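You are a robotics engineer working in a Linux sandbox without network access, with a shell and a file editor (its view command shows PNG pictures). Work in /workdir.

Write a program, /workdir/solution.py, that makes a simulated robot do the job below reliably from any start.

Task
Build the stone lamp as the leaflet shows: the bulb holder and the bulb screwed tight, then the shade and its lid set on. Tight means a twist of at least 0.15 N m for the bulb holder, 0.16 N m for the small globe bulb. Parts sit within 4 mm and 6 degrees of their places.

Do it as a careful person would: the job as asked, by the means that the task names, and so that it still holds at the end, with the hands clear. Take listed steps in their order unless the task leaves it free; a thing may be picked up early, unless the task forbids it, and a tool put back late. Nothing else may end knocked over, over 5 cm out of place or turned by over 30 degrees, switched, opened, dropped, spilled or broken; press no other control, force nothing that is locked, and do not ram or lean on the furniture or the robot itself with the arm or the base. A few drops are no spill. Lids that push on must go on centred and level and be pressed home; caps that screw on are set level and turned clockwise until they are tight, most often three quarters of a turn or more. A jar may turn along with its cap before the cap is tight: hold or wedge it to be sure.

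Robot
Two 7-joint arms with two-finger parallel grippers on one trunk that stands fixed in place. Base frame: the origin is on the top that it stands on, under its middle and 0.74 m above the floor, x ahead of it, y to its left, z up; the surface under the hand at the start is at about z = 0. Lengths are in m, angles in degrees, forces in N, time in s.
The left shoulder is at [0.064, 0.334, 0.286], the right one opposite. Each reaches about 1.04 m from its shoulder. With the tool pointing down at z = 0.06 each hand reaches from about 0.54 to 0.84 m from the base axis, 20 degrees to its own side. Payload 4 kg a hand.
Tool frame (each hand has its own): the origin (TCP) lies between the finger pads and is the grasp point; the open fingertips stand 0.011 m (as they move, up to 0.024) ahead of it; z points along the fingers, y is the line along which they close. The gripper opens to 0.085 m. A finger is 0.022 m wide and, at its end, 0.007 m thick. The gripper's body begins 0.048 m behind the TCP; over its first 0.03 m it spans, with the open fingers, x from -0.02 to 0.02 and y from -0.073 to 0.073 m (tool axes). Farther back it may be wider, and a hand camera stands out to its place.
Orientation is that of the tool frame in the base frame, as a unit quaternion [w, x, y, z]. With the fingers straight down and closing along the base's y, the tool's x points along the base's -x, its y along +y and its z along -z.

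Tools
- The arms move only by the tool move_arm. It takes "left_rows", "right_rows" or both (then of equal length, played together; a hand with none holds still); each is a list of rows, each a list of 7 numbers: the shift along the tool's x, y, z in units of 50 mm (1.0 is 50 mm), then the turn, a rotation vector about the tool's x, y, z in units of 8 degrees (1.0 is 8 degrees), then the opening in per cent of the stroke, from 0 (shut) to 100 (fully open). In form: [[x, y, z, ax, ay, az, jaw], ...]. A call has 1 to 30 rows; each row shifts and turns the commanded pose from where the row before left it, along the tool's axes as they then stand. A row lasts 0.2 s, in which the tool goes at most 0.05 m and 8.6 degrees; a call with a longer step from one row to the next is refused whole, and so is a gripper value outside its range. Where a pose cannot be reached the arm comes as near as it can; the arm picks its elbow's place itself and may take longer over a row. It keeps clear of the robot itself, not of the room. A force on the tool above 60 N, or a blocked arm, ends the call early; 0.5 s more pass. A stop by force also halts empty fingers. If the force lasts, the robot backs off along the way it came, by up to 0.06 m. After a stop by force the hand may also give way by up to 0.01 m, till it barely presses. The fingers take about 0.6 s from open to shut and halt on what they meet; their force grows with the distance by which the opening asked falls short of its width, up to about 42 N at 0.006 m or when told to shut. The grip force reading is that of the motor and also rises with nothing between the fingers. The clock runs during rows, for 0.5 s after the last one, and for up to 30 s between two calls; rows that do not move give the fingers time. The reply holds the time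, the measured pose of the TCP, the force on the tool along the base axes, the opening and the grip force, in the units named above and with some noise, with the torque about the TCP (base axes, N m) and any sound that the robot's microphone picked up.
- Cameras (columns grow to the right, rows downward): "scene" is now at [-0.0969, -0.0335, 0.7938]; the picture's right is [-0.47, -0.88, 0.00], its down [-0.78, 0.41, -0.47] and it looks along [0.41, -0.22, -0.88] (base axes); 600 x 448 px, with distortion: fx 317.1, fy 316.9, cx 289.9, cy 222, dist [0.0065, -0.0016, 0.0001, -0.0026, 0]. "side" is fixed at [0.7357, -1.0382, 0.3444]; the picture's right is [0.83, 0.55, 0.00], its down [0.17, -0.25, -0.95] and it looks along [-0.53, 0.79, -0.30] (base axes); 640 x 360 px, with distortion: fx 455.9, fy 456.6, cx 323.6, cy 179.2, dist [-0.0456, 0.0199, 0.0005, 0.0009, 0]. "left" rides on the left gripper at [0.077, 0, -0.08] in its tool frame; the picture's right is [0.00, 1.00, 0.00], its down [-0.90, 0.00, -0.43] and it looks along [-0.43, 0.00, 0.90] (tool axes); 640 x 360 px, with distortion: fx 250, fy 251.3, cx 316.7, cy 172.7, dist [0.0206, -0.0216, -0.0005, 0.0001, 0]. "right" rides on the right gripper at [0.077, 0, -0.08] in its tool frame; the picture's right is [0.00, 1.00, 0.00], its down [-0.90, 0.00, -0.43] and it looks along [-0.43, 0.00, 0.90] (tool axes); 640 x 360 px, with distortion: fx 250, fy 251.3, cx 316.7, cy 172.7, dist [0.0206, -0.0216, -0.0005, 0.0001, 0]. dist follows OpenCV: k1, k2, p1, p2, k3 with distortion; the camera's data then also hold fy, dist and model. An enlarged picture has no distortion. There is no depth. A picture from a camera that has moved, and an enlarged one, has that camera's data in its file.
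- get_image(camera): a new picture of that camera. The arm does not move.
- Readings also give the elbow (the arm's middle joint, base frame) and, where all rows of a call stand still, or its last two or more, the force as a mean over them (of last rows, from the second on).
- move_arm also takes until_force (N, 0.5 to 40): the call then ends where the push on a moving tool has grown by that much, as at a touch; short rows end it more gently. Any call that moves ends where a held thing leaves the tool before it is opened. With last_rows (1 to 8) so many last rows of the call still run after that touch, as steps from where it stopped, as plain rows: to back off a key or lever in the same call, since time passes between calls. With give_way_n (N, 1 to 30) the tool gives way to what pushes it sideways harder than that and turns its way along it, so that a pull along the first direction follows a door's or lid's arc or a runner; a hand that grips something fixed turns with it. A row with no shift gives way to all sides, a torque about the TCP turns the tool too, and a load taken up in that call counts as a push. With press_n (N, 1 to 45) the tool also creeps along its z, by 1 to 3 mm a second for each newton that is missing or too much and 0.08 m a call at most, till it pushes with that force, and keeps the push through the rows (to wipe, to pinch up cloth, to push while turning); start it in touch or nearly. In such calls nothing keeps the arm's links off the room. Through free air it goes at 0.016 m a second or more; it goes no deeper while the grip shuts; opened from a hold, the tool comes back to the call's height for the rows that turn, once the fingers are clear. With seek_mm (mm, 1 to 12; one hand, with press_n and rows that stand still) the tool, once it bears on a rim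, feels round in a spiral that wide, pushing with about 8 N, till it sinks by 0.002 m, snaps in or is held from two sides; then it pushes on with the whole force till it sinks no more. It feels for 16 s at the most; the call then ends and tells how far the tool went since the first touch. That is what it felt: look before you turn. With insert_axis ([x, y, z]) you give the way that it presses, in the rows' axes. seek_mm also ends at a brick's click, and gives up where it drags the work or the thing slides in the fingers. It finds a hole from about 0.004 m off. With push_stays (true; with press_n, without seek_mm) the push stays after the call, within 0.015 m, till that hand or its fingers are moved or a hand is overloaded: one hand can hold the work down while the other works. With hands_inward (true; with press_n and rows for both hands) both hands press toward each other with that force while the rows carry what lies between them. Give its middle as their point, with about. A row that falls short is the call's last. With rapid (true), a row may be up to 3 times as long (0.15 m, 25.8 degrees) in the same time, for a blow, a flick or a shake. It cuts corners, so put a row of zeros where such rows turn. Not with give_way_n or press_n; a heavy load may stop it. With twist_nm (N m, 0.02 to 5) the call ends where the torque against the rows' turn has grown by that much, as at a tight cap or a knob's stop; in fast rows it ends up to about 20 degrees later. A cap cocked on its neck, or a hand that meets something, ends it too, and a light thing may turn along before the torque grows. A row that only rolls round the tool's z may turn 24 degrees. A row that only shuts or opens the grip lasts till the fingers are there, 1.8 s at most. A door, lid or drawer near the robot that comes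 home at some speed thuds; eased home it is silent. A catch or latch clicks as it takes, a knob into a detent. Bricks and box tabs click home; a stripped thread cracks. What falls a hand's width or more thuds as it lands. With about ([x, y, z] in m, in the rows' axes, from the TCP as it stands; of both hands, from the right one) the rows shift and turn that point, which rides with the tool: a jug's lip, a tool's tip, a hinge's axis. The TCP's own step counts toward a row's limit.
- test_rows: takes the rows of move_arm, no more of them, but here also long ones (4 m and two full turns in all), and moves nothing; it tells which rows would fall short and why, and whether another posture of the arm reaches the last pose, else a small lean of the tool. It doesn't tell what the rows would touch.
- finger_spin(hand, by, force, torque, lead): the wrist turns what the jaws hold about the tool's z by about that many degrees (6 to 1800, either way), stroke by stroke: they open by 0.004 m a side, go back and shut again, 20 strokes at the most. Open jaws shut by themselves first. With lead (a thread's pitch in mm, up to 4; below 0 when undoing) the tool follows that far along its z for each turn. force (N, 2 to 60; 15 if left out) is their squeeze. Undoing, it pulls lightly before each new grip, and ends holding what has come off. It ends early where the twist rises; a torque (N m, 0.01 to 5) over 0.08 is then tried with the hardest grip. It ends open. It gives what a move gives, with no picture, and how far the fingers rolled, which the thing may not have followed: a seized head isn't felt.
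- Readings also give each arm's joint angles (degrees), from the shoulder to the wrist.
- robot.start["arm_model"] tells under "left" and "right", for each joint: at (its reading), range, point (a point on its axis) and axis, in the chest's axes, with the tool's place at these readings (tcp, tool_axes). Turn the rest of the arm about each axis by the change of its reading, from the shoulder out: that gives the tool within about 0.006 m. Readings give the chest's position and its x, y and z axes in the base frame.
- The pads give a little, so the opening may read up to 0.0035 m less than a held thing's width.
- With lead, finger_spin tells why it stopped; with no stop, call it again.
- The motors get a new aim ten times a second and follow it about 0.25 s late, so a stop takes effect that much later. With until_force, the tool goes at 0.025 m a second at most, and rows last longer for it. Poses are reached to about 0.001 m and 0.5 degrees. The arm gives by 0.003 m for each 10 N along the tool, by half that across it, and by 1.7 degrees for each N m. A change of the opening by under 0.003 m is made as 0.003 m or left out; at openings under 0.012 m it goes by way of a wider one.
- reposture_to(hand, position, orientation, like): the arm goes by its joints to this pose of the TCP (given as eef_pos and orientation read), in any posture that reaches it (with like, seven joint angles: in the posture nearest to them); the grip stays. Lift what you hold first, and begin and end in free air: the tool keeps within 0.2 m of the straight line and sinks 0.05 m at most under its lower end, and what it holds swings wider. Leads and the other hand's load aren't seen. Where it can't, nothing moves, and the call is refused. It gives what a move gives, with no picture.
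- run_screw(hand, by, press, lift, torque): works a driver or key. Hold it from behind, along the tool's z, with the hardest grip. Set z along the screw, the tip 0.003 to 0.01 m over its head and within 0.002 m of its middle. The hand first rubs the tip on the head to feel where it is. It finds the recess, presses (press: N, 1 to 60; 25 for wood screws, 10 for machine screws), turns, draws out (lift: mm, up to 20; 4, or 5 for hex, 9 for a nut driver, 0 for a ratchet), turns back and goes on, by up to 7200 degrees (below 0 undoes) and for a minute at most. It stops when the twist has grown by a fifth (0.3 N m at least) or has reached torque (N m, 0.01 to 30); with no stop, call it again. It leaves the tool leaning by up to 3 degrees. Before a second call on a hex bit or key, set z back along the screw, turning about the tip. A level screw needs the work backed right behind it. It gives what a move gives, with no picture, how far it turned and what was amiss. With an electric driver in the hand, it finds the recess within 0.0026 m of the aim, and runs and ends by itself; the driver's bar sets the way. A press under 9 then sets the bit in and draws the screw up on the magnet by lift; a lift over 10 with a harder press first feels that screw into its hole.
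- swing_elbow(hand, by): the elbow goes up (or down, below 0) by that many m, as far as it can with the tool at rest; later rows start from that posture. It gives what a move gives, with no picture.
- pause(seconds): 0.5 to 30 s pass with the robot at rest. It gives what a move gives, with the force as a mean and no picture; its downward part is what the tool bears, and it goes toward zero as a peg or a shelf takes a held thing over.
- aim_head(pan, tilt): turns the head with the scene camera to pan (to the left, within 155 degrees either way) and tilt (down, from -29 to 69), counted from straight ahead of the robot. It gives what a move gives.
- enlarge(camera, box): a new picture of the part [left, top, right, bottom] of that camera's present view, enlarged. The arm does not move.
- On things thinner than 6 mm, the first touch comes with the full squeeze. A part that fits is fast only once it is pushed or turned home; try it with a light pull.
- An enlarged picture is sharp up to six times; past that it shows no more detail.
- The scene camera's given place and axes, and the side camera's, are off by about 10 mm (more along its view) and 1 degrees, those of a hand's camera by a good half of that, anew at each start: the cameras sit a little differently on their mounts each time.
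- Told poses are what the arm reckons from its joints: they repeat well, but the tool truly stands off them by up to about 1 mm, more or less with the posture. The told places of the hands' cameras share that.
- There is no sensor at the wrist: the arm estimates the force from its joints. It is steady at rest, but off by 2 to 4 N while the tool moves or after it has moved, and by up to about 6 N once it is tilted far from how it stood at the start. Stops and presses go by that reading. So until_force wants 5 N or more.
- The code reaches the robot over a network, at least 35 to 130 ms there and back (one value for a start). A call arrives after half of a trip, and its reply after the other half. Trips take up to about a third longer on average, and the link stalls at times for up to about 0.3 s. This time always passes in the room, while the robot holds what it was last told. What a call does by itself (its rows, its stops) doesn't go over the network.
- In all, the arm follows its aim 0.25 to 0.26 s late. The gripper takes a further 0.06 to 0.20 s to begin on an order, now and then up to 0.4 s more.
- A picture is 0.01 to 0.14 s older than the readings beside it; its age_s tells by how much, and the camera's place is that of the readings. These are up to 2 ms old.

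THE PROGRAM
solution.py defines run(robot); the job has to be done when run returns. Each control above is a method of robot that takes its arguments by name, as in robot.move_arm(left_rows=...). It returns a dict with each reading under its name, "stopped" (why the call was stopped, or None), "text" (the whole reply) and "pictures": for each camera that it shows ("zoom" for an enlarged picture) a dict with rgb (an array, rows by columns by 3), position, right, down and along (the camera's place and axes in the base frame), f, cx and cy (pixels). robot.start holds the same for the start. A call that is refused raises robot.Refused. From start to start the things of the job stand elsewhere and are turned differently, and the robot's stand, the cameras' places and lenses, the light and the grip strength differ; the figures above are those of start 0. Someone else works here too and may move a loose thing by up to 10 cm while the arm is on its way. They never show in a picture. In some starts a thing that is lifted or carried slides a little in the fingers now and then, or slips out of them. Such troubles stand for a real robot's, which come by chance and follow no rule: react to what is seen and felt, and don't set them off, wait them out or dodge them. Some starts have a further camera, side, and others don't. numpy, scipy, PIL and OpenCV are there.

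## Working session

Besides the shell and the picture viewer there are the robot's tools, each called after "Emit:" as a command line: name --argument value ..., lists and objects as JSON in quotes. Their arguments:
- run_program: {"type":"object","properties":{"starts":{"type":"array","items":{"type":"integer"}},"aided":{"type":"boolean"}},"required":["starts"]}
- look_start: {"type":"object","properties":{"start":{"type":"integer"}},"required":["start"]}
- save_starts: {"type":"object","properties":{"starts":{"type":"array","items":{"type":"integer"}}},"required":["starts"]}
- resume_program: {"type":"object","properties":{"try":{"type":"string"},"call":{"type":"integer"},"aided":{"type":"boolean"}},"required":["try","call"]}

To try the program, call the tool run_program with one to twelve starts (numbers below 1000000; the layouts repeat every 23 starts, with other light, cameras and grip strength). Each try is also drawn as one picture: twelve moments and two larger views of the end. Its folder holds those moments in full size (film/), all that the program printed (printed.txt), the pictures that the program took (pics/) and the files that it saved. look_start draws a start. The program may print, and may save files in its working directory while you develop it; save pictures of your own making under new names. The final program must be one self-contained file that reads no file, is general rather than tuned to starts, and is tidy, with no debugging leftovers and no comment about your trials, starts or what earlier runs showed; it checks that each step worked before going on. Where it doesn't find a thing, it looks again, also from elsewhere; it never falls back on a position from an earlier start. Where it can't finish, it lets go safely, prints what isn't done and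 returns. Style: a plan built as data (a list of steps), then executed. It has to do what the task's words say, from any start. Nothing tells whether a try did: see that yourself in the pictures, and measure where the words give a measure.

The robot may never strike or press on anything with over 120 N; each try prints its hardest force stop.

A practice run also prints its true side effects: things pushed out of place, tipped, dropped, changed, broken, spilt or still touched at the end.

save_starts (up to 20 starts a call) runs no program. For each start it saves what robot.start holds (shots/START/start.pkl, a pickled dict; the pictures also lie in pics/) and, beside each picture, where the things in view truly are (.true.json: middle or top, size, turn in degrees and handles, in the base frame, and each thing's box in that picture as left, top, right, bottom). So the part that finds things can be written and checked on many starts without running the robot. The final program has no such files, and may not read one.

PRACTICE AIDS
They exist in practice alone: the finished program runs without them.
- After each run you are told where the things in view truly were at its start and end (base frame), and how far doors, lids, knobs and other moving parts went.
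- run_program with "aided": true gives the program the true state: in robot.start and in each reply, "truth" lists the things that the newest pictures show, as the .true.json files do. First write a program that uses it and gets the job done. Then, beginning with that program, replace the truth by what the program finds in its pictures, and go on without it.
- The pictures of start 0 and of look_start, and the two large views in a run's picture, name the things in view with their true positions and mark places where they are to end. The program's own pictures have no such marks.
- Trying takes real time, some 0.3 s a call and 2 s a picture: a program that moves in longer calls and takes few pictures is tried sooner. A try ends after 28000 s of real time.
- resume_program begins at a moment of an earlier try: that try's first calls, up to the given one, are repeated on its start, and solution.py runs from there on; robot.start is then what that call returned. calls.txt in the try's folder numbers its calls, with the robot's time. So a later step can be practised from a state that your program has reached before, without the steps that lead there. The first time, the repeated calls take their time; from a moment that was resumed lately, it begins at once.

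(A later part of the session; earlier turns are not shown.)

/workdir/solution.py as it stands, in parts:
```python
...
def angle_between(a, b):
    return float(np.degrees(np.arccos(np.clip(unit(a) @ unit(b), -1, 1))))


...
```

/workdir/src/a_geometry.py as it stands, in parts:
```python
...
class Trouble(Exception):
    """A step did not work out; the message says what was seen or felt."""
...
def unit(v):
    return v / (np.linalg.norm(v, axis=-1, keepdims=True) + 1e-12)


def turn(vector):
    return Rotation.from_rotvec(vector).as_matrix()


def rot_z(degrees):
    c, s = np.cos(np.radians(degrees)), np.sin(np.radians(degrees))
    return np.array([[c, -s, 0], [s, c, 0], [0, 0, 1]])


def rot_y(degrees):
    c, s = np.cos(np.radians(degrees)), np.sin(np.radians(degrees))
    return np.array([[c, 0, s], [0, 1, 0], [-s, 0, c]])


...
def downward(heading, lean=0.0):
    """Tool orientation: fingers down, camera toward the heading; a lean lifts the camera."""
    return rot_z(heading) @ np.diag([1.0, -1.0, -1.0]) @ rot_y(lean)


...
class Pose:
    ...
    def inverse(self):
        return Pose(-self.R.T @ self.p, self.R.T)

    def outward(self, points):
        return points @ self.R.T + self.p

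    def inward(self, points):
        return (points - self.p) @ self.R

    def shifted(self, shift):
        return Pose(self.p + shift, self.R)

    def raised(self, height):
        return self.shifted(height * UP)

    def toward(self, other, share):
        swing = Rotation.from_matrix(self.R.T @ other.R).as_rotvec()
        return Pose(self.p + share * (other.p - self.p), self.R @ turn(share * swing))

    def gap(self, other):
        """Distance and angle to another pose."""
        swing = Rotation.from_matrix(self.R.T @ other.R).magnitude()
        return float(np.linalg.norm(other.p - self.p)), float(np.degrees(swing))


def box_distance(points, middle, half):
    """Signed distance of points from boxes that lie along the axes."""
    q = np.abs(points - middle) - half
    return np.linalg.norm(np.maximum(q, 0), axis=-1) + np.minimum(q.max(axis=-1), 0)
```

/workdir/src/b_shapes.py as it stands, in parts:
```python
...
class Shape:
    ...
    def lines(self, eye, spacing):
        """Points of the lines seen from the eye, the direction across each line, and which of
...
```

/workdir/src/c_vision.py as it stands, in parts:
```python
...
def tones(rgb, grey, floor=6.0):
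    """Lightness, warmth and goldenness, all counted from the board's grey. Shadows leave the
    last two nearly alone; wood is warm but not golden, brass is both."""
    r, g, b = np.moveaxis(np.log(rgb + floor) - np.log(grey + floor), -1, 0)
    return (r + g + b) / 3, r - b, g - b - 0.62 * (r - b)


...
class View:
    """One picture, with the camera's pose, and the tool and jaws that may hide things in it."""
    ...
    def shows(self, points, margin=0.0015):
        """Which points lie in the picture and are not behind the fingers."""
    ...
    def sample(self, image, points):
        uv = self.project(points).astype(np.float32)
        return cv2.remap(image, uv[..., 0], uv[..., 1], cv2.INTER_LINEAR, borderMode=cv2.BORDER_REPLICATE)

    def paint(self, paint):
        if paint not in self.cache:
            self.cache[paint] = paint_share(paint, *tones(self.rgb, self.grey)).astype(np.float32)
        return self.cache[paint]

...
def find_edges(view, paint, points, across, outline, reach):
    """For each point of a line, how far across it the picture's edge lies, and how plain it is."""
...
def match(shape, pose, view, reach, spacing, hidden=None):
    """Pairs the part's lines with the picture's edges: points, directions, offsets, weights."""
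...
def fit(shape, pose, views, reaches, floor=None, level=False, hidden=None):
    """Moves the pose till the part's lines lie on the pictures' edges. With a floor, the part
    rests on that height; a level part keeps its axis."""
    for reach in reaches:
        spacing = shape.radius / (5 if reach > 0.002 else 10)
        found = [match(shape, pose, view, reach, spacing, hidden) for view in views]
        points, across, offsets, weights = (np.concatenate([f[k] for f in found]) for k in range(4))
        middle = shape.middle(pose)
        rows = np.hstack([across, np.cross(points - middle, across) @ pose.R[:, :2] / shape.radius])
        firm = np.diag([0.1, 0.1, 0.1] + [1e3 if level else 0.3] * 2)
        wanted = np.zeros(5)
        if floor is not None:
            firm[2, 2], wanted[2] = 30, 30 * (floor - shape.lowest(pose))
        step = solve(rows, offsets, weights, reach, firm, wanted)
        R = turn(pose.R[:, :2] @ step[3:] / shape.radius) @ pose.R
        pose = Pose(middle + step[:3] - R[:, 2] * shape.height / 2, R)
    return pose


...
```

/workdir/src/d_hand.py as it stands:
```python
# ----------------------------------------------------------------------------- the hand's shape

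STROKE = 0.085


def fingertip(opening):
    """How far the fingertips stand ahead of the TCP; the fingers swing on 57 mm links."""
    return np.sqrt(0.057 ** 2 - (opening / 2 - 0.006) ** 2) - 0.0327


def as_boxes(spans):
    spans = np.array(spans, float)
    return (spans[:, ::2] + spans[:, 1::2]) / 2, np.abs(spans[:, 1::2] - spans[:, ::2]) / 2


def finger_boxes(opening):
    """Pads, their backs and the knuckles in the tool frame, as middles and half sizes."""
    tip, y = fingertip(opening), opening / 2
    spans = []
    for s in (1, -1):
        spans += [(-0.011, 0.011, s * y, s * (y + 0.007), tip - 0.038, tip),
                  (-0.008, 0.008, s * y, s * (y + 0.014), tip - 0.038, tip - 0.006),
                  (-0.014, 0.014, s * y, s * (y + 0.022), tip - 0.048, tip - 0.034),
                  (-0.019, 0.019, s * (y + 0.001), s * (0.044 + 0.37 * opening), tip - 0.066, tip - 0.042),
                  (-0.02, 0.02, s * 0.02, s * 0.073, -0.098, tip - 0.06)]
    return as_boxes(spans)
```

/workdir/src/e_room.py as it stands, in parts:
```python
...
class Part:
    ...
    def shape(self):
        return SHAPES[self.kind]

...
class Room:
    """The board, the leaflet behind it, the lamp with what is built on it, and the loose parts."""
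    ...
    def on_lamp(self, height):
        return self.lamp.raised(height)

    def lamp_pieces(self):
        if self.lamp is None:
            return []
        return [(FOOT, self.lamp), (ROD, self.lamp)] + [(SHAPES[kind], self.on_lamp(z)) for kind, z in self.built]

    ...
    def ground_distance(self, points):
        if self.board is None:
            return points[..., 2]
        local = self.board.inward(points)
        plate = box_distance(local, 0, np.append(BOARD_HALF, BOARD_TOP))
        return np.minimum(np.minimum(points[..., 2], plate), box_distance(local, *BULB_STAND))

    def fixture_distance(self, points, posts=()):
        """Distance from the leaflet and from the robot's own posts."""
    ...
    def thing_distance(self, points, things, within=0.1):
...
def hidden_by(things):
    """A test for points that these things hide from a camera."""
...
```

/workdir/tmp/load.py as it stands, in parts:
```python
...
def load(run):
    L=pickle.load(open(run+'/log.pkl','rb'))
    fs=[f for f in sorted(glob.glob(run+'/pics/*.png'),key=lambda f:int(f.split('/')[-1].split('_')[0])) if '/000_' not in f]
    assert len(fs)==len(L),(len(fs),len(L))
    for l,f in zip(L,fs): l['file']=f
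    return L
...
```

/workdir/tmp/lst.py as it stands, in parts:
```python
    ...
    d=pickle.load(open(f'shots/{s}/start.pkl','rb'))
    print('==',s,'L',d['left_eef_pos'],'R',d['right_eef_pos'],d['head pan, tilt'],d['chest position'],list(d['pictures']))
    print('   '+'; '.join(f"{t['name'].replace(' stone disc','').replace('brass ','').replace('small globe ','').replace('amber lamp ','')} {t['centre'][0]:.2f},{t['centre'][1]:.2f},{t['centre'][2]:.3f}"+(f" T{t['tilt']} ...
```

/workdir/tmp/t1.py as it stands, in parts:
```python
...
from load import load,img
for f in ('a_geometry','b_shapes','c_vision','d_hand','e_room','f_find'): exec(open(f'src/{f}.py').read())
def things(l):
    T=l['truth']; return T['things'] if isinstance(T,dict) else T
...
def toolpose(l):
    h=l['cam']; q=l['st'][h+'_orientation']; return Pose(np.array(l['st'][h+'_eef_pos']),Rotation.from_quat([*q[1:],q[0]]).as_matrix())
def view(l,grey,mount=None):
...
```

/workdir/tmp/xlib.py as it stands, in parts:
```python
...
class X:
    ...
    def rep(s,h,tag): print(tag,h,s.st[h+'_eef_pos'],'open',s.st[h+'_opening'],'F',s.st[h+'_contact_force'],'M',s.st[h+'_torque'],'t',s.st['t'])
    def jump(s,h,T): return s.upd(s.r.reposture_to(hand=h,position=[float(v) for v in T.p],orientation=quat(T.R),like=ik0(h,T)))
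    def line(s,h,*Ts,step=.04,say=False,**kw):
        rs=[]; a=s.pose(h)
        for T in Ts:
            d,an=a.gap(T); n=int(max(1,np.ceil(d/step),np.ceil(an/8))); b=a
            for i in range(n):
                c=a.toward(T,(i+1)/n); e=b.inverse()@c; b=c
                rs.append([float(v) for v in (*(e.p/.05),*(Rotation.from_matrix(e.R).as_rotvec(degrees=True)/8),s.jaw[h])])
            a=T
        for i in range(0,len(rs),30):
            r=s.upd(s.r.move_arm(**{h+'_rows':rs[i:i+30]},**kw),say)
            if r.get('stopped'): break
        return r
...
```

View /workdir/tmp/a.png

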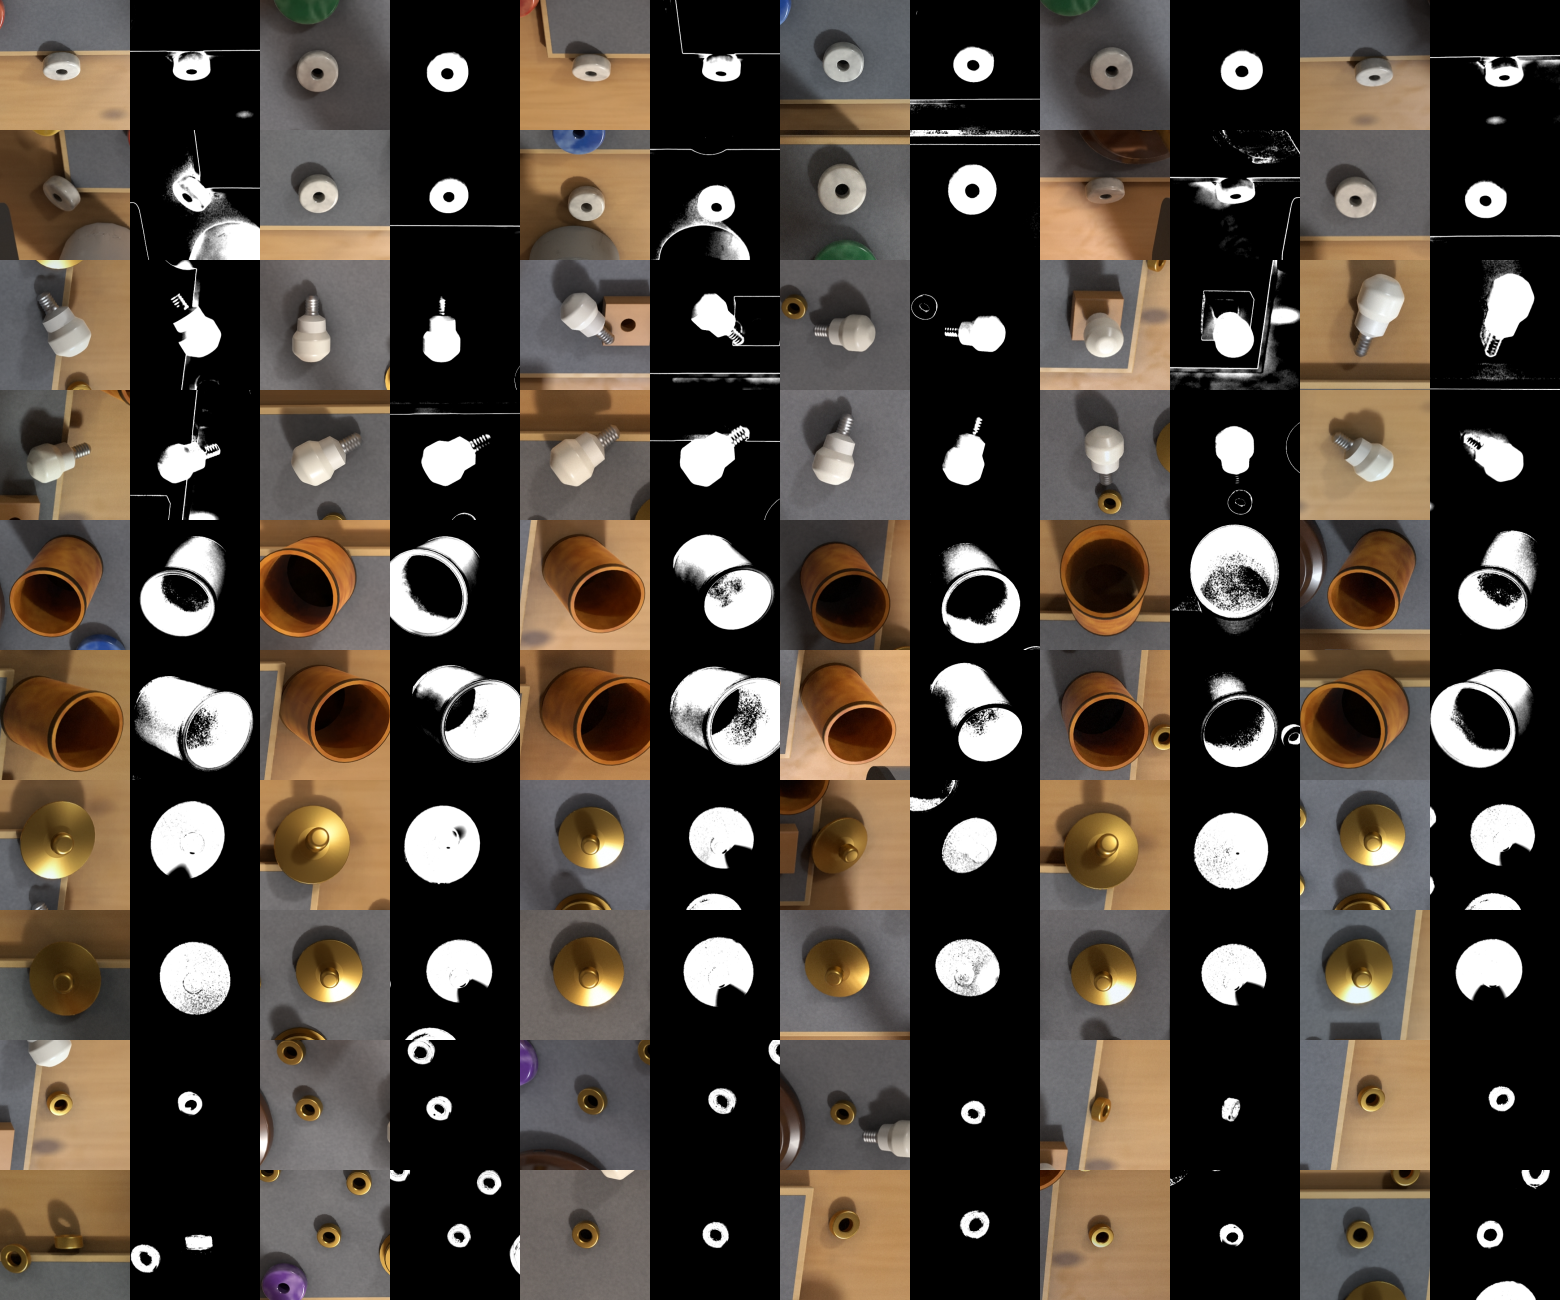

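```bash
cd /workdir && cat >> src/d_hand.py <<'E'


def box_skin(middle, half, spacing):
    ticks = [np.linspace(-1, 1, int(2 * h / spacing) + 2) for h in half]
    grid = np.array(list(product(*ticks)))
    return middle + half * grid[np.abs(grid).max(axis=1) == 1]


def with_radius(points, radius=0.0):
    return np.column_stack([points, np.full(len(points), radius)])


def finger_balls(opening):
    """The fingers as points (balls of no radius) in the tool frame."""
    spacings = [0.0035, 0.006, 0.007, 0.008, 0.012] * 2
    return with_radius(np.vstack([box_skin(*box) for box in zip(*finger_boxes(opening), spacings)]))


def body_balls():
    """Palm, cameras and wrist as balls (x, y, z, radius) in the tool frame."""
    boxes = as_boxes([(-0.02, 0.02, -0.03, 0.03, -0.1, -0.048), (-0.055, -0.03, -0.02, 0.02, -0.123, -0.083),
                      (0.065, 0.1, -0.016, 0.016, -0.115, -0.08), (0.04, 0.075, -0.012, 0.012, -0.126, -0.11),
                      (0.04, 0.085, -0.047, 0.047, -0.175, -0.135)])
    neck = [(0, 0, -h, 0.039 if h < 0.17 else 0.048) for h in np.arange(0.125, 0.34, 0.015)]
    return np.vstack([with_radius(box_skin(*box, 0.008)) for box in zip(*boxes)] + [neck])


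BODY = body_balls()
CAMERA = Pose(np.array([0.077, 0.0, -0.08]), rot_y(-25.5) @ rot_z(90))


E
cat > src/g_arm.py <<'E'
# ----------------------------------------------------------------------------- an arm

UPPER_ARM, FOREARM, WRIST = 0.4208, 0.3143, 0.3095
JOINT_RANGES = np.array([[-125, 125], [-45, 105], [-1, 1], [14, 141], [-140, 140], [12, 112], [-166, 166]], float)
TRAVEL_ROOM = 0.025


class Dropped(Trouble):
    """The held part has left the fingers."""


class Arm:
    """Readings, kinematics and motions of one arm. Joint angles are kept with the signs that
    make both arms alike; planning leaves the third joint at zero, with the elbow up."""

    def __init__(self, robot, readings, room, name):
        self.robot, self.readings, self.room, self.name = robot, readings, room, name
        self.side = 1 if name == "left" else -1
        self.signs = np.array([-self.side, 1, self.side, 1, self.side, 1, self.side])
        self.shoulder = np.array(readings["chest position"]) + [0.06, 0.33 * self.side, 0]
        self.other, self.held, self.jaws = None, None, STROKE
        self.mount, self.grey = Pose(np.zeros(3)), None

    def read(self, key):
        return np.array(self.readings[f"{self.name}_{key}"], float)

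    @property
    def pose(self):
        return Pose(self.read("eef_pos"), Rotation.from_quat(np.roll(self.read("orientation"), -1)).as_matrix())

    @property
    def opening(self):
        return float(self.read("opening"))

    def call(self, control, **arguments):
        reply = getattr(self.robot, control)(**arguments)
        self.readings.update({key: value for key, value in reply.items() if key != "pictures"})
        return reply

    # kinematics

    def links(self, q):
        """Elbow, wrist and tool pose for these joint angles."""
        upper = rot_z(q[0]) @ rot_y(q[1])
        lower = upper @ rot_z(q[2]) @ rot_y(q[3])
        R = lower @ rot_z(q[4]) @ rot_y(q[5]) @ rot_z(q[6] + 180)
        elbow = self.shoulder + UPPER_ARM * upper[:, 2]
        wrist = elbow + FOREARM * lower[:, 2]
        return elbow, wrist, Pose(wrist + WRIST * R[:, 2], R)

    def solve(self, pose):
        """Joint angles for a tool pose; they may lie out of range."""
        w = pose.p - WRIST * pose.axis - self.shoulder
        far = np.linalg.norm(w)
        bend = np.arccos(np.clip((far ** 2 - UPPER_ARM ** 2 - FOREARM ** 2) / (2 * UPPER_ARM * FOREARM), -1, 1))
        lift = np.arccos(w[2] / far) - np.arctan2(FOREARM * np.sin(bend), UPPER_ARM + FOREARM * np.cos(bend))
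        swing = np.arctan2(w[1], w[0])
        m = (rot_z(np.degrees(swing)) @ rot_y(np.degrees(lift + bend))).T @ pose.R
        hand = np.arctan2(m[1, 2], m[0, 2]), np.arccos(np.clip(m[2, 2], -1, 1)), np.arctan2(-m[2, 1], m[2, 0])
        return np.degrees([swing, lift, 0, bend, *hand])

    def slack(self, pose):
        """By how many degrees the tightest joint stays within its range at this pose."""
        q = self.solve(pose)
        return float(np.delete(np.minimum(q - JOINT_RANGES[:, 0], JOINT_RANGES[:, 1] - q), 2).min())

    def joints(self):
        q, true = self.solve(self.pose), self.signs * self.read("joint angles")
        q[6] += 360 * np.round((true[6] - q[6]) / 360)
        return q

    def posts(self):
        """The arm as thick rods, for the other one to keep clear of."""
        elbow, wrist, tool = self.links(self.signs * self.read("joint angles"))
        return [(self.shoulder, elbow, 0.065), (elbow, wrist, 0.06), (wrist, tool.p - 0.1 * tool.axis, 0.06),
                (tool.outward(np.array([0.03, 0, -0.13])), tool.p - 0.05 * tool.axis, 0.085)]

    # keeping clear

    def balls(self, opening=None):
        """The hand and what it holds."""
        balls = [BODY[::3], BODY[-15:], finger_balls(self.jaws if opening is None else opening)[::3]]
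        if self.held is not None:
            balls[2] = finger_balls(self.opening)[::3]
            balls.append(with_radius(self.held.pose.outward(self.held.shape.skin[::2])))
        return np.vstack(balls)

    def clearance(self, poses, balls, floor=None):
        """The least gap between anything and the arm at these poses."""
        spots = []
        for pose in poses:
            elbow, wrist, _ = self.links(self.solve(pose))
            spots += [np.column_stack([pose.outward(balls[:, :3]), balls[:, 3]]),
                      with_radius(np.linspace(elbow, wrist, 6), 0.05)]
        points, radii = np.vstack(spots)[:, :3], np.vstack(spots)[:, 3]
        ground = self.room.ground_distance(points) if floor is None else points[:, 2] - floor
        gaps = [ground, self.room.fixture_distance(points, self.other.posts()),
                self.room.thing_distance(points, self.room.things())]
        return float((np.min(gaps, axis=0) - radii).min())

    def sweep(self, stops):
        """Poses, one row apart, along straight lines between these joint angles."""
        path, last = [self.links(stops[0])[2]], None
        for start, end in zip(stops, stops[1:]):
            for q in np.linspace(start, end, int(np.abs(end - start).sum() / 2) + 2):
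                pose = self.links(q)[2]
                far, swing = path[-1].gap(pose)
                if far > 0.04 or swing > 8:
                    path.append(last)
                last = pose
            path.append(last)
        return path

    def route(self, goal):
        """The lowest clear way to the goal, or None."""
        balls, start = self.balls(), self.pose
        needed = min(TRAVEL_ROOM, 0.7 * self.clearance([start, goal], balls) - 0.001)
        for height in (0.0, 0.15, 0.21, 0.27, 0.33, 0.39, 0.45):
            tops = [self.solve(end.raised(max(0, height - end.p[2]))) for end in (start, goal)]
            here = self.joints()
            tops[0][6] += 360 * np.round((here[6] - tops[0][6]) / 360)
            tops = [np.clip(q, JOINT_RANGES[:, 0] - 4, JOINT_RANGES[:, 1] + 4) for q in tops]
            path = self.sweep([here, *tops, self.solve(goal)])
            away = [pose for pose in path if min(pose.gap(start)[0], pose.gap(goal)[0]) > 0.08]
            if self.clearance(path, balls) >= needed and (not away or self.clearance(away, balls) >= TRAVEL_ROOM):
                return path[1:-1] + [goal]
        return None

    # moving

    def play(self, rows, **options):
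        """Runs rows with the jaws as they are; returns why they were stopped, if they were."""
        for first in range(0, len(rows), 30):
            batch = [[*map(float, row), 100 * self.jaws / STROKE] for row in rows[first:first + 30]]
            stopped = self.call("move_arm", **{f"{self.name}_rows": batch}, **options)["stopped"]
            if self.held is not None and self.opening < 1.6 * self.held.shape.band[0]:
                kind, self.held = self.held.kind, None
                raise Dropped(f"the {kind} slipped out of the {self.name} hand")
            if stopped:
                return stopped
        return None

    def follow(self, *poses, step=0.04, **options):
        """Goes through these poses in straight lines."""
        rows, last = [], self.pose
        for pose in poses:
            start, (far, swing) = last, last.gap(pose)
            count = int(max(far / step, swing / 8.3, 0) + 0.9999)
            for k in range(count):
                following = start.toward(pose, (k + 1) / count)
                move, last = last.inverse() @ following, following
                rows.append([*move.p / 0.05, *Rotation.from_matrix(move.R).as_rotvec(degrees=True) / 8])
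        return self.play(rows, **options)

    def is_at(self, pose, distance=0.004, angle=2.0):
        far, swing = self.pose.gap(pose)
        return far < distance and swing < angle

    def settle(self, pose):
        """Goes straight to a near pose, and takes out what error is left."""
        for _ in range(3):
            if self.is_at(pose, 0.0004, 0.4):
                return
            self.follow(pose, step=0.015)
        if not self.is_at(pose, 0.002):
            raise Trouble(f"the {self.name} hand does not reach a pose it needs")

    def travel(self, goal):
        for _ in range(2):
            if self.is_at(goal):
                return
            path = self.route(goal)
            if path is None:
                raise Trouble(f"there is no clear way for the {self.name} hand")
            self.follow(*path, step=0.045)
        if not self.is_at(goal):
            self.reposture(goal)

    def reposture(self, goal):
        """Takes the arm out of a posture in which rows do not get it to the goal."""
        self.follow(self.pose.raised(max(0, 0.4 - self.pose.p[2])))
        high = goal.raised(max(0, 0.4 - goal.p[2]))
        like = np.clip(self.solve(high), *JOINT_RANGES.T)
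        high = self.links(like)[2]
        try:
            self.call("reposture_to", hand=self.name, position=high.p.tolist(), like=(self.signs * like).tolist(),
                      orientation=np.roll(Rotation.from_matrix(high.R).as_quat(), 1).tolist())
        except self.robot.Refused as refusal:
            raise Trouble(f"the {self.name} arm finds no other posture: {refusal}") from refusal
        self.follow(*self.route(goal) or [])
        if not self.is_at(goal):
            raise Trouble(f"the {self.name} hand does not get where it should")

    def set_jaws(self, opening):
        self.jaws = min(opening, STROKE)
        self.play([np.zeros(6)])

    def park(self):
        """Out to the arm's own side, where it leaves the board to the other one."""
        y = self.side * max(0.4, self.side * self.room.board.p[1] + 0.42)
        aside = y - self.shoulder[1]
        ahead = np.sqrt(max(0.3 ** 2 - aside ** 2, 0.1 ** 2))
        self.travel(Pose(np.array([self.shoulder[0] + ahead, y, 0.38]), downward(np.degrees(np.arctan2(aside, ahead)))))

    # looking

    def picture(self, box=(0, 0, 640, 360)):
        return self.robot.enlarge(camera=self.name, box=[float(v) for v in box])["pictures"]["zoom"]

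    def view(self, box=(0, 0, 640, 360)):
        return View(self.picture(box), self.grey, self.mount, self.pose, self.opening)

    def close_up(self, point, radius):
        """An enlarged view of a ball around the point."""
        lens = self.robot.start["pictures"][self.name]
        x, y, z = (self.pose @ CAMERA @ self.mount).inward(point)
        z = max(z, 0.02)
        half = np.clip(lens["f"] * radius * (x * x + y * y + z * z) ** 0.5 / z ** 2, 32, 180)
        u = np.clip(lens["cx"] + lens["f"] * x / z, half, 640 - half)
        v = np.clip(lens["cy"] + lens["f"] * y / z, half, 360 - half)
        return self.view((u - half, v - half, u + half, v + half))


E
python - <<'E'
s=open('/workdir/tmp/t1.py').read()
s=s.replace("'f_find')","'f_find','g_arm')")
open('/workdir/tmp/t1.py','w').write(s)
E
python - <<'E'
exec(open('tmp/t1.py').read())
import pickle
d=pickle.load(open('shots/0/start.pkl','rb')); room=Room()
for n in ('left','right'):
    a=Arm(None,d,room,n); print(a.joints().round(1),a.signs*a.read('joint angles'),a.links(a.joints())[2].gap(a.pose),a.links(a.signs*a.read('joint angles'))[2].gap(a.pose))
    p=d['pictures'][n]; v=View(p,[100]*3); print((a.pose@CAMERA).gap(v.told),[k for k in p])
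print(len(BODY),len(finger_balls(.05)),{k:len(s.skin) for k,s in SHAPES.items()})
E
```

```text
[-4.690e+01  3.790e+01  0.000e+00  5.490e+01 -1.000e-01  8.710e+01
  1.331e+02] [-42.6  38.4  -9.5  54.7   5.8  87.2 129.7] (1.1443916996305594e-16, 1.980886718575253e-14) (0.0021175536810293873, 0.05007037504627169)
(0.0009702454321581669, 0.09267447941117486) ['position', 'right', 'down', 'along', 'f', 'cx', 'cy', 'fy', 'dist', 'model', 'age_s', 'rgb']
[-31.5  26.1   0.   80.8   0.   73.1 148.2] [-14.5  27.1 -27.3  81.6  12.6  74.2 137.2] (1.1102230246251565e-16, 2.374071655219235e-14) (0.0059969772180383865, 0.14332352886288482)
(0.0006141941476945203, 0.13727008889463557) ['position', 'right', 'down', 'along', 'f', 'cx', 'cy', 'fy', 'dist', 'model', 'age_s', 'rgb']
1033 1324 {'green stone': 617, 'red stone': 533, 'blue stone': 497, 'yellow stone': 422, 'purple stone': 389, 'white stone': 356, 'spacer': 182, 'holder': 653, 'bulb': 275, 'shade': 1377, 'lid': 473}
```

```bash
cd /workdir && cat > src/h_survey.py <<'E'
# ----------------------------------------------------------------------------- board, leaflet and lamp

def flat_grid(xs, ys, height):
    return np.stack([*np.meshgrid(xs, ys, indexing="ij"), np.full((len(xs), len(ys)), height)], axis=-1)


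def greyness(views, points):
    """At these points: 1 where the views show grey or white, -1 where they show wood."""
    total = np.zeros(points.shape[:2])
    for view in views:
        total += view.shows(points) * (2 * view.sample(view.paint("grey"), points) - 1)
    return total / len(views)


def best_place(evidence, inside, around):
    """Where a mask is most unlike the band around it: the cell, and by how much."""
    kernel = inside / inside.sum() - around / around.sum()
    scores = cv2.filter2D(evidence, -1, kernel, borderType=cv2.BORDER_CONSTANT)
    return np.unravel_index(scores.argmax(), scores.shape), float(scores.max())


def find_board(views):
    """The board's pose: a grey rectangle with wood all round it."""
    cell = 0.005
    grid = flat_grid(np.arange(0, 0.8, cell), np.arange(-0.9, 0.9, cell), BOARD_TOP)
    evidence = np.zeros(grid.shape[:2])
    for view in views:
        warm, seen = tones(view.sample(view.rgb, grid), view.grey)[1], view.shows(grid)
        evidence += seen * np.clip((np.percentile(warm[seen], [15, 85]).mean() - warm) / 0.15, -1, 1) / len(views)
    patch = flat_grid(np.arange(-55, 56) * cell, np.arange(-85, 86) * cell, 0)
    trials = []
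    for yaw in range(-24, 25, 3):
        outside = box_distance((patch @ rot_z(yaw))[..., :2], 0, BOARD_HALF - BOARD_TRIM)
        place, score = best_place(evidence, (outside < 0) & (outside > -0.04), (outside > 0.004) & (outside < 0.025))
        trials.append((score, Pose(grid[place] * [1, 1, 0], rot_z(yaw))))
    score, board = max(trials, key=lambda trial: trial[0])
    if score < 0.5:
        raise Trouble("the board is not to be seen")
    return board


def board_grey(view, board):
    """The colour that the lit board has in this camera."""
    grid = board.outward(flat_grid(*(np.linspace(-0.9, 0.9, 60) * half for half in BOARD_HALF), BOARD_TOP))
    colours = view.sample(view.rgb, grid)[view.shows(grid)]
    if len(colours) < 300:
        raise Trouble("too little of the board is in view")
    light, warm, _ = tones(colours, view.grey)
    plain = np.abs(warm - np.median(warm)) < 0.1
    return np.median(colours[plain & (light >= np.percentile(light[plain], 30))], axis=0)


def align_board(room, views, reaches):
    """Puts the border of the board's grey top on the pictures' edges."""
    half = BOARD_HALF - BOARD_TRIM
    spots, normals = [], []
    for k, sign in product((0, 1), (1, -1)):
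        for along in np.arange(0.01 - half[1 - k], half[1 - k] - 0.005, 0.006):
            spots.append([*np.roll([sign * half[k], along], k), BOARD_TOP])
            normals.append([*np.roll([sign, 0], k), 0])
    for reach in reaches:
        points, across = room.board.outward(np.array(spots)), np.array(normals) @ room.board.R.T
        rows, offsets, weights = [np.zeros((0, 3))], [[]], [[]]
        for view in views:
            seen = view.shows(points) & ~hidden_by(room.things())(view, points)
            if seen.sum() > 8:
                offset, plain, _ = find_edges(view, "grey", points[seen], across[seen], seen[seen], reach)
                rows.append(np.column_stack([across[seen, :2], np.cross(points - room.board.p, across)[seen, 2]]))
                offsets.append(offset)
                weights.append(plain)
        step = solve(np.vstack(rows), np.concatenate(offsets), np.concatenate(weights), reach, np.eye(3), np.zeros(3))
        room.board = Pose(room.board.p + [*step[:2], 0], rot_z(np.degrees(step[2])) @ room.board.R)


def find_leaflet(views, board):
    """The middle of the leaflet's foot: a pale slope that rises from the wood behind the board."""
    cell, trials = 0.005, []
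    ys = np.arange(-0.7, 0.7, cell)
    width = np.abs(np.arange(-50, 51) * cell)[None] - LEAFLET_HALF
    for x in BOARD_HALF[0] + np.arange(0.01, 0.2, 0.004):
        slope = flat_grid(np.linspace(0.002, 0.02, 4), ys, 0)
        slope[..., 2] = slope[..., 0] / np.tan(np.radians(LEAFLET_LEAN))
        before = flat_grid(np.array([-0.009, -0.004]), ys, 0)
        pale, wood = (greyness(views, board.outward(g + [x, 0, 0])).mean(axis=0) for g in (slope, before))
        (_, at), score = best_place((pale - np.maximum(wood, -0.5))[None], width < 0, width > 0)
        trials.append((score, board @ Pose(np.array([x, ys[at], 0]))))
    score, foot = max(trials, key=lambda trial: trial[0])
    return foot if score > 0.3 else None


def find_lamp(views, board):
    """The lamp's foot is the one wide round thing on the board."""
    cell = 0.004
    grid = board.outward(flat_grid(*(np.arange(-half, half, cell) for half in BOARD_HALF + 0.03), 0.025))
    brown = sum(view.shows(grid) * view.sample(view.paint("brown"), grid) for view in views) / len(views)
    far = np.linalg.norm(flat_grid(*[np.arange(-22, 23) * cell] * 2, 0), axis=-1)
    place, score = best_place(brown - 0.5 * greyness(views, grid), far < 0.06, (far > 0.07) & (far < 0.085))
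    if score < 0.35:
        raise Trouble("the lamp base is not to be seen")
    return Pose(np.append(grid[place][:2], BOARD_TOP))


def align_lamp(room, views, reaches, in_hand=(), arm=None):
    """Puts the lamp's lines on the pictures' edges and tells how well they fit. Given the arm,
    it also works out how the camera truly sits on that hand."""
    for reach in reaches:
        pieces, rows, offsets, weights = room.lamp_pieces(), [], [], []
        for view, piece in product(views, pieces[:2] + pieces[2:][-3:]):
            if piece[0] is FOOT and reach < 0.002:
                continue
            others = [other for other in pieces if other is not piece] + room.things()[len(pieces):] + list(in_hand)
            points, across, offset, weight, _ = match(*piece, view, reach, 0.002, hidden_by(others))
            camera = view.camera
            rows.append(np.hstack([across[:, :2], -across @ camera.R, np.cross(across, points - camera.p) @ camera.R]))
            offsets.append(offset)
            weights.append(weight)
        rows, offsets, weights = np.vstack(rows), np.concatenate(offsets), np.concatenate(weights)
        firm, off = np.diag([0.1] * 2 + [1e4] * 6), np.zeros(8)
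        if arm is not None:
            firm = np.diag([0.1] * 2 + [0.4] * 3 + [0.2] * 3)
            off[2:] = *arm.mount.p, *Rotation.from_matrix(arm.mount.R).as_rotvec()
        step = solve(rows, offsets, weights, reach, firm, -firm @ off)
        room.lamp = room.lamp.shifted([*step[:2], 0])
        if arm is not None:
            arm.mount = arm.mount @ Pose(step[2:5], turn(step[5:]))
            for view in views:
                view.mount = arm.mount
    return float(np.sum(weights / (1 + (offsets / 0.0006) ** 2)) / max(len(weights), 40))


def viewpoints(arm, target, distance, lean, aside=0.0, floor=0.11):
    """Clear poses from which the hand's camera shows the target, above the fingertips."""
    ray = unit(np.array([np.tan(np.radians(aside)), -0.15, 1]))
    offset, balls = CAMERA.outward(distance * ray), arm.balls()
    poses = [Pose(target - R @ offset, R) for R in (downward(heading, lean) for heading in range(0, 360, 15))]
    return [pose for pose in poses if arm.slack(pose) > 3 and arm.clearance([pose], balls, floor) > 0.03]


def calibrate(arm):
    """Views the lamp from several sides, which tells where it is and how the camera sits."""
    room, views = arm.room, []
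    stations = [(-130, 0.27, 5, 15), (-75, 0.25, -25, -20), (-20, 0.33, -5, 0), (30, 0.25, -25, 20),
                (80, 0.27, 5, -15), (130, 0.25, -20, 0)]
    for wrist_turn, distance, lean, aside in stations:
        poses = viewpoints(arm, room.on_lamp(0.08).p, distance, lean, aside)
        poses.sort(key=lambda pose: abs(arm.solve(pose)[6] - wrist_turn))
        pose = next((pose for pose in poses[:3] if arm.route(pose)), None)
        if pose is not None:
            arm.travel(pose)
            views.append(arm.close_up(room.on_lamp(0.05).p, 0.1))
            align_lamp(room, views[-1:], (0.016, 0.01, 0.006, 0.004, 0.002))
            views += [arm.close_up(room.on_lamp(0.03).p, 0.03), arm.close_up(room.on_lamp(0.15).p, 0.025)]
    reaches = (0.012, 0.008, 0.005, 0.003, 0.002, 0.0015, 0.0012, 0.001)
    if len(views) < 9 or align_lamp(room, views, reaches, arm=arm) < 0.15:
        raise Trouble(f"the {arm.name} camera's views of the lamp do not agree")


E
python - <<'E'
s=open('/workdir/tmp/t1.py').read()
s=s.replace("'g_arm')","'g_arm','h_survey')")
open('/workdir/tmp/t1.py','w').write(s)
E
cat > tmp/t8.py <<'E'
exec(open('tmp/t1.py').read())
LAY={}
for s in range(12):
    L=load(f'runs/009_start{s}'); O=[l for l in L if l['tag']=='over']
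    V=[view(l,[100,100,100]) for l in O]; t0=time.time()
    room=Room(); room.board=find_board(V); b0=room.board
    V=[view(l,board_grey(v,room.board)) for l,v in zip(O,V)]
    room.lamp=find_lamp(V,room.board); align_board(room,V,(.012,.008,.005)); room.leaflet=find_leaflet(V,room.board)
    lf=[t['centre'] for l in L for t in things(l) if 'leaf' in t['name']][:1]
    print(s,b0.p[:2].round(3),room.board.p[:2].round(3),round(np.degrees(np.arctan2(room.board.R[1,0],room.board.R[0,0])),1),'lamp',(room.lamp.p-room.board.p)[:2].round(3),'leaf',room.leaflet and room.leaflet.p[:2].round(3),lf,[v.grey.round() for v in V],round(time.time()-t0,1))
E
python tmp/t8.py
```

```text
0 [ 0.385 -0.24 ] [ 0.384 -0.242] -0.0 lamp [-0.031  0.04 ] leaf [ 0.536 -0.022] [[0.627, -0.03, 0.133]] [array([101., 102., 105.], dtype=float32), array([ 96.,  98., 102.], dtype=float32)] 0.4
1 [0.275 0.255] [0.274 0.262] 0.5 lamp [-0.031  0.035] leaf [0.428 0.463] [[0.532, 0.46, 0.133]] [array([106., 104., 106.], dtype=float32), array([113., 110., 110.], dtype=float32)] 0.4
2 [0.28 0.24] [0.279 0.242] 0.2 lamp [-0.027  0.032] leaf [0.427 0.458] [[0.527, 0.47, 0.133]] [array([115., 111., 111.], dtype=float32), array([100.,  99., 105.], dtype=float32)] 0.5
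3 [0.275 0.055] [0.272 0.053] 0.4 lamp [-0.025  0.036] leaf [0.439 0.27 ] [[0.527, 0.27, 0.133]] [array([ 96., 100., 105.], dtype=float32), array([93., 91., 91.], dtype=float32)] 0.5
4 [0.28  0.245] [0.279 0.246] -0.1 lamp [-0.027  0.037] leaf [0.432 0.465] [[0.527, 0.47, 0.133]] [array([92., 92., 96.], dtype=float32), array([108., 107., 109.], dtype=float32)] 0.4
5 [ 0.38  -0.255] [ 0.384 -0.255] 0.9 lamp [-0.032  0.042] leaf [ 0.532 -0.033] [[0.627, -0.03, 0.133]] [array([88., 89., 93.], dtype=float32), array([101., 104., 111.], dtype=float32)] 0.5
6 [0.28  0.005] [0.284 0.008] -0.3 lamp [-0.032  0.027] leaf [0.429 0.197] [[0.524, 0.205, 0.133]] [array([99., 98., 99.], dtype=float32), array([80., 81., 80.], dtype=float32)] 0.4
7 [ 0.28  -0.255] [ 0.284 -0.254] 0.5 lamp [-0.032  0.045] leaf [ 0.429 -0.028] [[0.527, -0.03, 0.133]] [array([103., 102., 102.], dtype=float32), array([112., 109., 108.], dtype=float32)] 0.4
8 [ 0.275 -0.25 ] [ 0.278 -0.247] -0.3 lamp [-0.031  0.027] leaf [ 0.431 -0.033] [[0.529, -0.03, 0.133]] [array([108., 105., 104.], dtype=float32), array([89., 83., 80.], dtype=float32)] 0.4
9 [0.285 0.255] [0.285 0.261] 0.1 lamp [-0.032  0.036] leaf [0.436 0.477] [[0.527, 0.47, 0.133]] [array([104., 103., 105.], dtype=float32), array([112., 110., 113.], dtype=float32)] 0.4
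10 [ 0.38 -0.25] [ 0.38  -0.251] -0.2 lamp [-0.032  0.043] leaf [ 0.528 -0.052] [[0.625, -0.058, 0.133]] [array([117., 109., 107.], dtype=float32), array([102.,  99., 100.], dtype=float32)] 0.4
11 [ 0.28  -0.245] [ 0.284 -0.246] 0.3 lamp [-0.032  0.035] leaf [ 0.435 -0.025] [[0.527, -0.03, 0.133]] [array([96., 94., 93.], dtype=float32), array([ 97., 101., 105.], dtype=float32)] 0.4
```

```bash
cd /workdir && cat > src/k_job.py <<'E'
# ----------------------------------------------------------------------------- the job

class Builder:
    def __init__(self, robot):
        self.robot, self.room, readings = robot, Room(), dict(robot.start)
        self.arms = [Arm(robot, readings, self.room, name) for name in ("left", "right")]
        self.arms[0].other, self.arms[1].other = self.arms[::-1]

    def spread(self, x, y, apart, height):
        """Puts both hands side by side, high over the table."""
        goals = {arm: Pose(np.array([x, y + arm.side * apart, height]), downward(0)) for arm in self.arms}
        for arm in sorted(self.arms, key=lambda arm: -arm.other.pose.gap(goals[arm])[0]):
            arm.travel(goals[arm])

    def find_workplace(self):
        room = self.room
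        for arm in self.arms:
            arm.follow(arm.pose.raised(max(0, 0.4 - arm.pose.p[2])))
        for place in ((0.42, 0, 0.25, 0.45), (0.36, 0, 0.2, 0.5), (0.48, 0, 0.3, 0.42)):
            self.spread(*place)
            views = [arm.view() for arm in self.arms]
            try:
                room.board = find_board(views)
                for arm, view in zip(self.arms, views):
                    arm.grey = view.grey = board_grey(view, room.board)
                room.lamp = find_lamp(views, room.board)
            except Trouble as trouble:
                print(f"Looking again: {trouble}.")
                continue
            align_board(room, views, (0.012, 0.008, 0.005))
            room.leaflet = find_leaflet(views, room.board)
            return
        raise Trouble("the board with the lamp base is not to be found")

    def calibrate_cameras(self):
        for arm in self.arms:
            arm.other.park()
            calibrate(arm)


E
sed -i 's/self.mount, self.grey = Pose(np.zeros(3)), None/self.mount, self.grey = Pose(np.zeros(3)), np.full(3, 100.0)/' src/g_arm.py
cat > tmp/dev.py <<'E'
import pickle, time, sys, traceback
LOG=[]; TRUTH={}; TAG=['']
def _picture(self, box=(0,0,640,360)):
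    r=self.robot.enlarge(camera=self.name, box=[float(v) for v in box]); p=r['pictures']['zoom']
    for t in r.get('truth') or []: TRUTH[t['name'],tuple(t['centre'])]=t
    f=sys._getframe(); names=[]
    while f: names.append(f.f_code.co_name); f=f.f_back
    LOG.append(dict(tag=TAG[0],by=[n for n in names[1:7] if n not in('view','close_up') and n[0]!='<'][:3],cam=self.name,box=box,pic={k:v for k,v in p.items() if k!='rgb'},truth=r.get('truth'),
        st={k:v for k,v in self.readings.items() if k.startswith(('left','right','t')) and k not in('text','truth')},grey=self.grey,mount=(self.mount.p,self.mount.R),shape=p['rgb'].shape))
    return p
Arm.picture=_picture
def _p(x): return None if x is None else (x.p,x.R)
def dump(b,name='state.pkl'):
    r=b.room
    pickle.dump(dict(board=_p(r.board),leaflet=_p(r.leaflet),lamp=_p(r.lamp),built=r.built,parts=[(p.kind,_p(p.pose),p.score) for p in r.parts],
        arms={a.name:dict(mount=_p(a.mount),grey=a.grey) for a in b.arms},readings={k:v for k,v in b.arms[0].readings.items() if k not in('pictures','truth')}),open(name,'wb'))
    pickle.dump(LOG,open('log.pkl','wb'))
E
cat > tmp/x5.py <<'E'
def run(robot):
    b=Builder(robot); room=b.room
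    try:
        b.find_workplace(); TAG[0]='cal'
        for arm in b.arms:
            arm.other.park(); calibrate(arm)
            print(arm.name,(arm.mount.p*1000).round(1),Rotation.from_matrix(arm.mount.R).as_rotvec(degrees=True).round(2),room.lamp.p.round(4),arm.readings['t'],len(LOG))
        bx,by=room.board.p[:2]; TAG[0]='wide'
        b.spread(bx+.09,by,.22,.38)
        align_board(room,[a.view() for a in b.arms],(.008,.005,.003)); print(room.board.p.round(4))
        T=[t for t in TRUTH.values() if 'leaf' not in t['name'] and 'base' not in t['name']]
        for arm in b.arms:
            for t in T:
                if (t['centre'][1]-by)*arm.side>-.02: TAG[0]='far '+t['name']; arm.close_up(np.array(t['centre']),.06)
        for arm in b.arms:
            arm.other.park(); n=0
            for t in T:
                c=np.array(t['centre'])
                if (c[1]-by)*arm.side<0 or ('stone' in t['name'] and not t['tilt'] and 'white' not in t['name']) or ('spacer' in t['name'] and not t['tilt'] and n>0): continue
                n+='spacer' in t['name']; TAG[0]='near '+t['name']; used=[]
                for lean in (15,-10,-35):
                    P=viewpoints(arm,c,.22,lean,0,.07)
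                    P.sort(key=lambda p:-min([angle_between(p.R[:,1],u) for u in used]+[100])+.2*p.gap(arm.pose)[1])
                    p=next((p for p in P[:4] if p.p[2]>.13 and arm.route(p)),None)
                    if p is None: continue
                    used.append(p.R[:,1]); arm.travel(p); arm.close_up(c,np.linalg.norm(t['size'][1:])*.6+.005)
    finally: dump(b)
E
cat > tmp/build.sh <<'E'
#!/bin/bash
cd /workdir; cat src/[a-z]_*.py "$@" > solution.py; python -m py_compile solution.py
E
chmod +x tmp/build.sh; mv src/probe_lib.py tmp/; tmp/build.sh tmp/dev.py tmp/x5.py
```

```text
(no output)
```

Emit:
run_program --starts '[4]' --aided true

```text
start 4: the program ran to its end; ended at 159 s after 120 calls; force stops 0; side effects: none; picture: runs/018_start4/film.png
truly, at the start (base frame, m): green stone disc middle [0.34, 0.485, 0.019], turned -90.0 degrees; brass spacer middle [0.383, 0.149, 0.017], turned 126.0 degrees; red stone disc middle [0.372, 0.316, 0.019], turned -22.0 degrees; brass spacer middle [0.239, 0.19, 0.017], turned -103.0 degrees; blue stone disc middle [0.152, 0.463, 0.019], turned 34.0 degrees; brass spacer middle [0.338, 0.126, 0.017], turned 95.0 degrees; yellow stone disc middle [0.37, 0.637, 0.007], turned -138.0 degrees; brass spacer middle [0.409, 0.22, 0.017], turned 58.0 degrees; purple stone disc middle [0.386, 0.395, 0.019], turned -87.0 degrees; brass spacer middle [0.274, -0.117, 0.011], turned 146.0 degrees; white stone disc middle [0.26, 0.448, 0.019], turned -95.0 degrees; amber lamp shade middle [0.432, 0.037, 0.046], turned 63.0 degrees; brass shade lid middle [0.423, -0.094, 0.022], turned 21.0 degrees; bulb holder middle [0.211, 0.089, 0.03], turned -79.0 degrees; small globe bulb middle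 [0.22, -0.065, 0.044], turned -90.0 degrees; lamp leaflet middle [0.527, 0.47, 0.133], turned -90.0 degrees
truly, at the end (base frame, m): green stone disc middle [0.34, 0.485, 0.019], turned -90.0 degrees; brass spacer middle [0.383, 0.149, 0.017], turned 126.0 degrees; red stone disc middle [0.372, 0.316, 0.019], turned -22.0 degrees; brass spacer middle [0.239, 0.19, 0.017], turned -103.0 degrees; blue stone disc middle [0.152, 0.463, 0.019], turned 34.0 degrees; brass spacer middle [0.338, 0.126, 0.017], turned 95.0 degrees; yellow stone disc middle [0.37, 0.637, 0.007], turned -138.0 degrees; brass spacer middle [0.409, 0.22, 0.017], turned 58.0 degrees; purple stone disc middle [0.386, 0.395, 0.019], turned -87.0 degrees; brass spacer middle [0.274, -0.117, 0.011], turned 146.0 degrees; white stone disc middle [0.26, 0.448, 0.019], turned -95.0 degrees; amber lamp shade middle [0.432, 0.037, 0.046], turned 63.0 degrees; brass shade lid middle [0.423, -0.094, 0.022], turned 21.0 degrees; bulb holder middle [0.211, 0.089, 0.03], turned -79.0 degrees; small globe bulb middle [0.22, -0.065, 0.044], turned -90.0 degrees; grey project board middle [0.28, 0.25, 0.014], turned -90.0 degrees
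left [-3.2 -3.8  0.8] [-0.07 -0.24 -0.14] [0.2448 0.2845 0.012 ] 36.7 20
right [-0.   0.4 -1.8] [ 0.28  0.3  -0.59] [0.2449 0.2856 0.012 ] 70.3 38
[0.2822 0.2493 0.    ]
```

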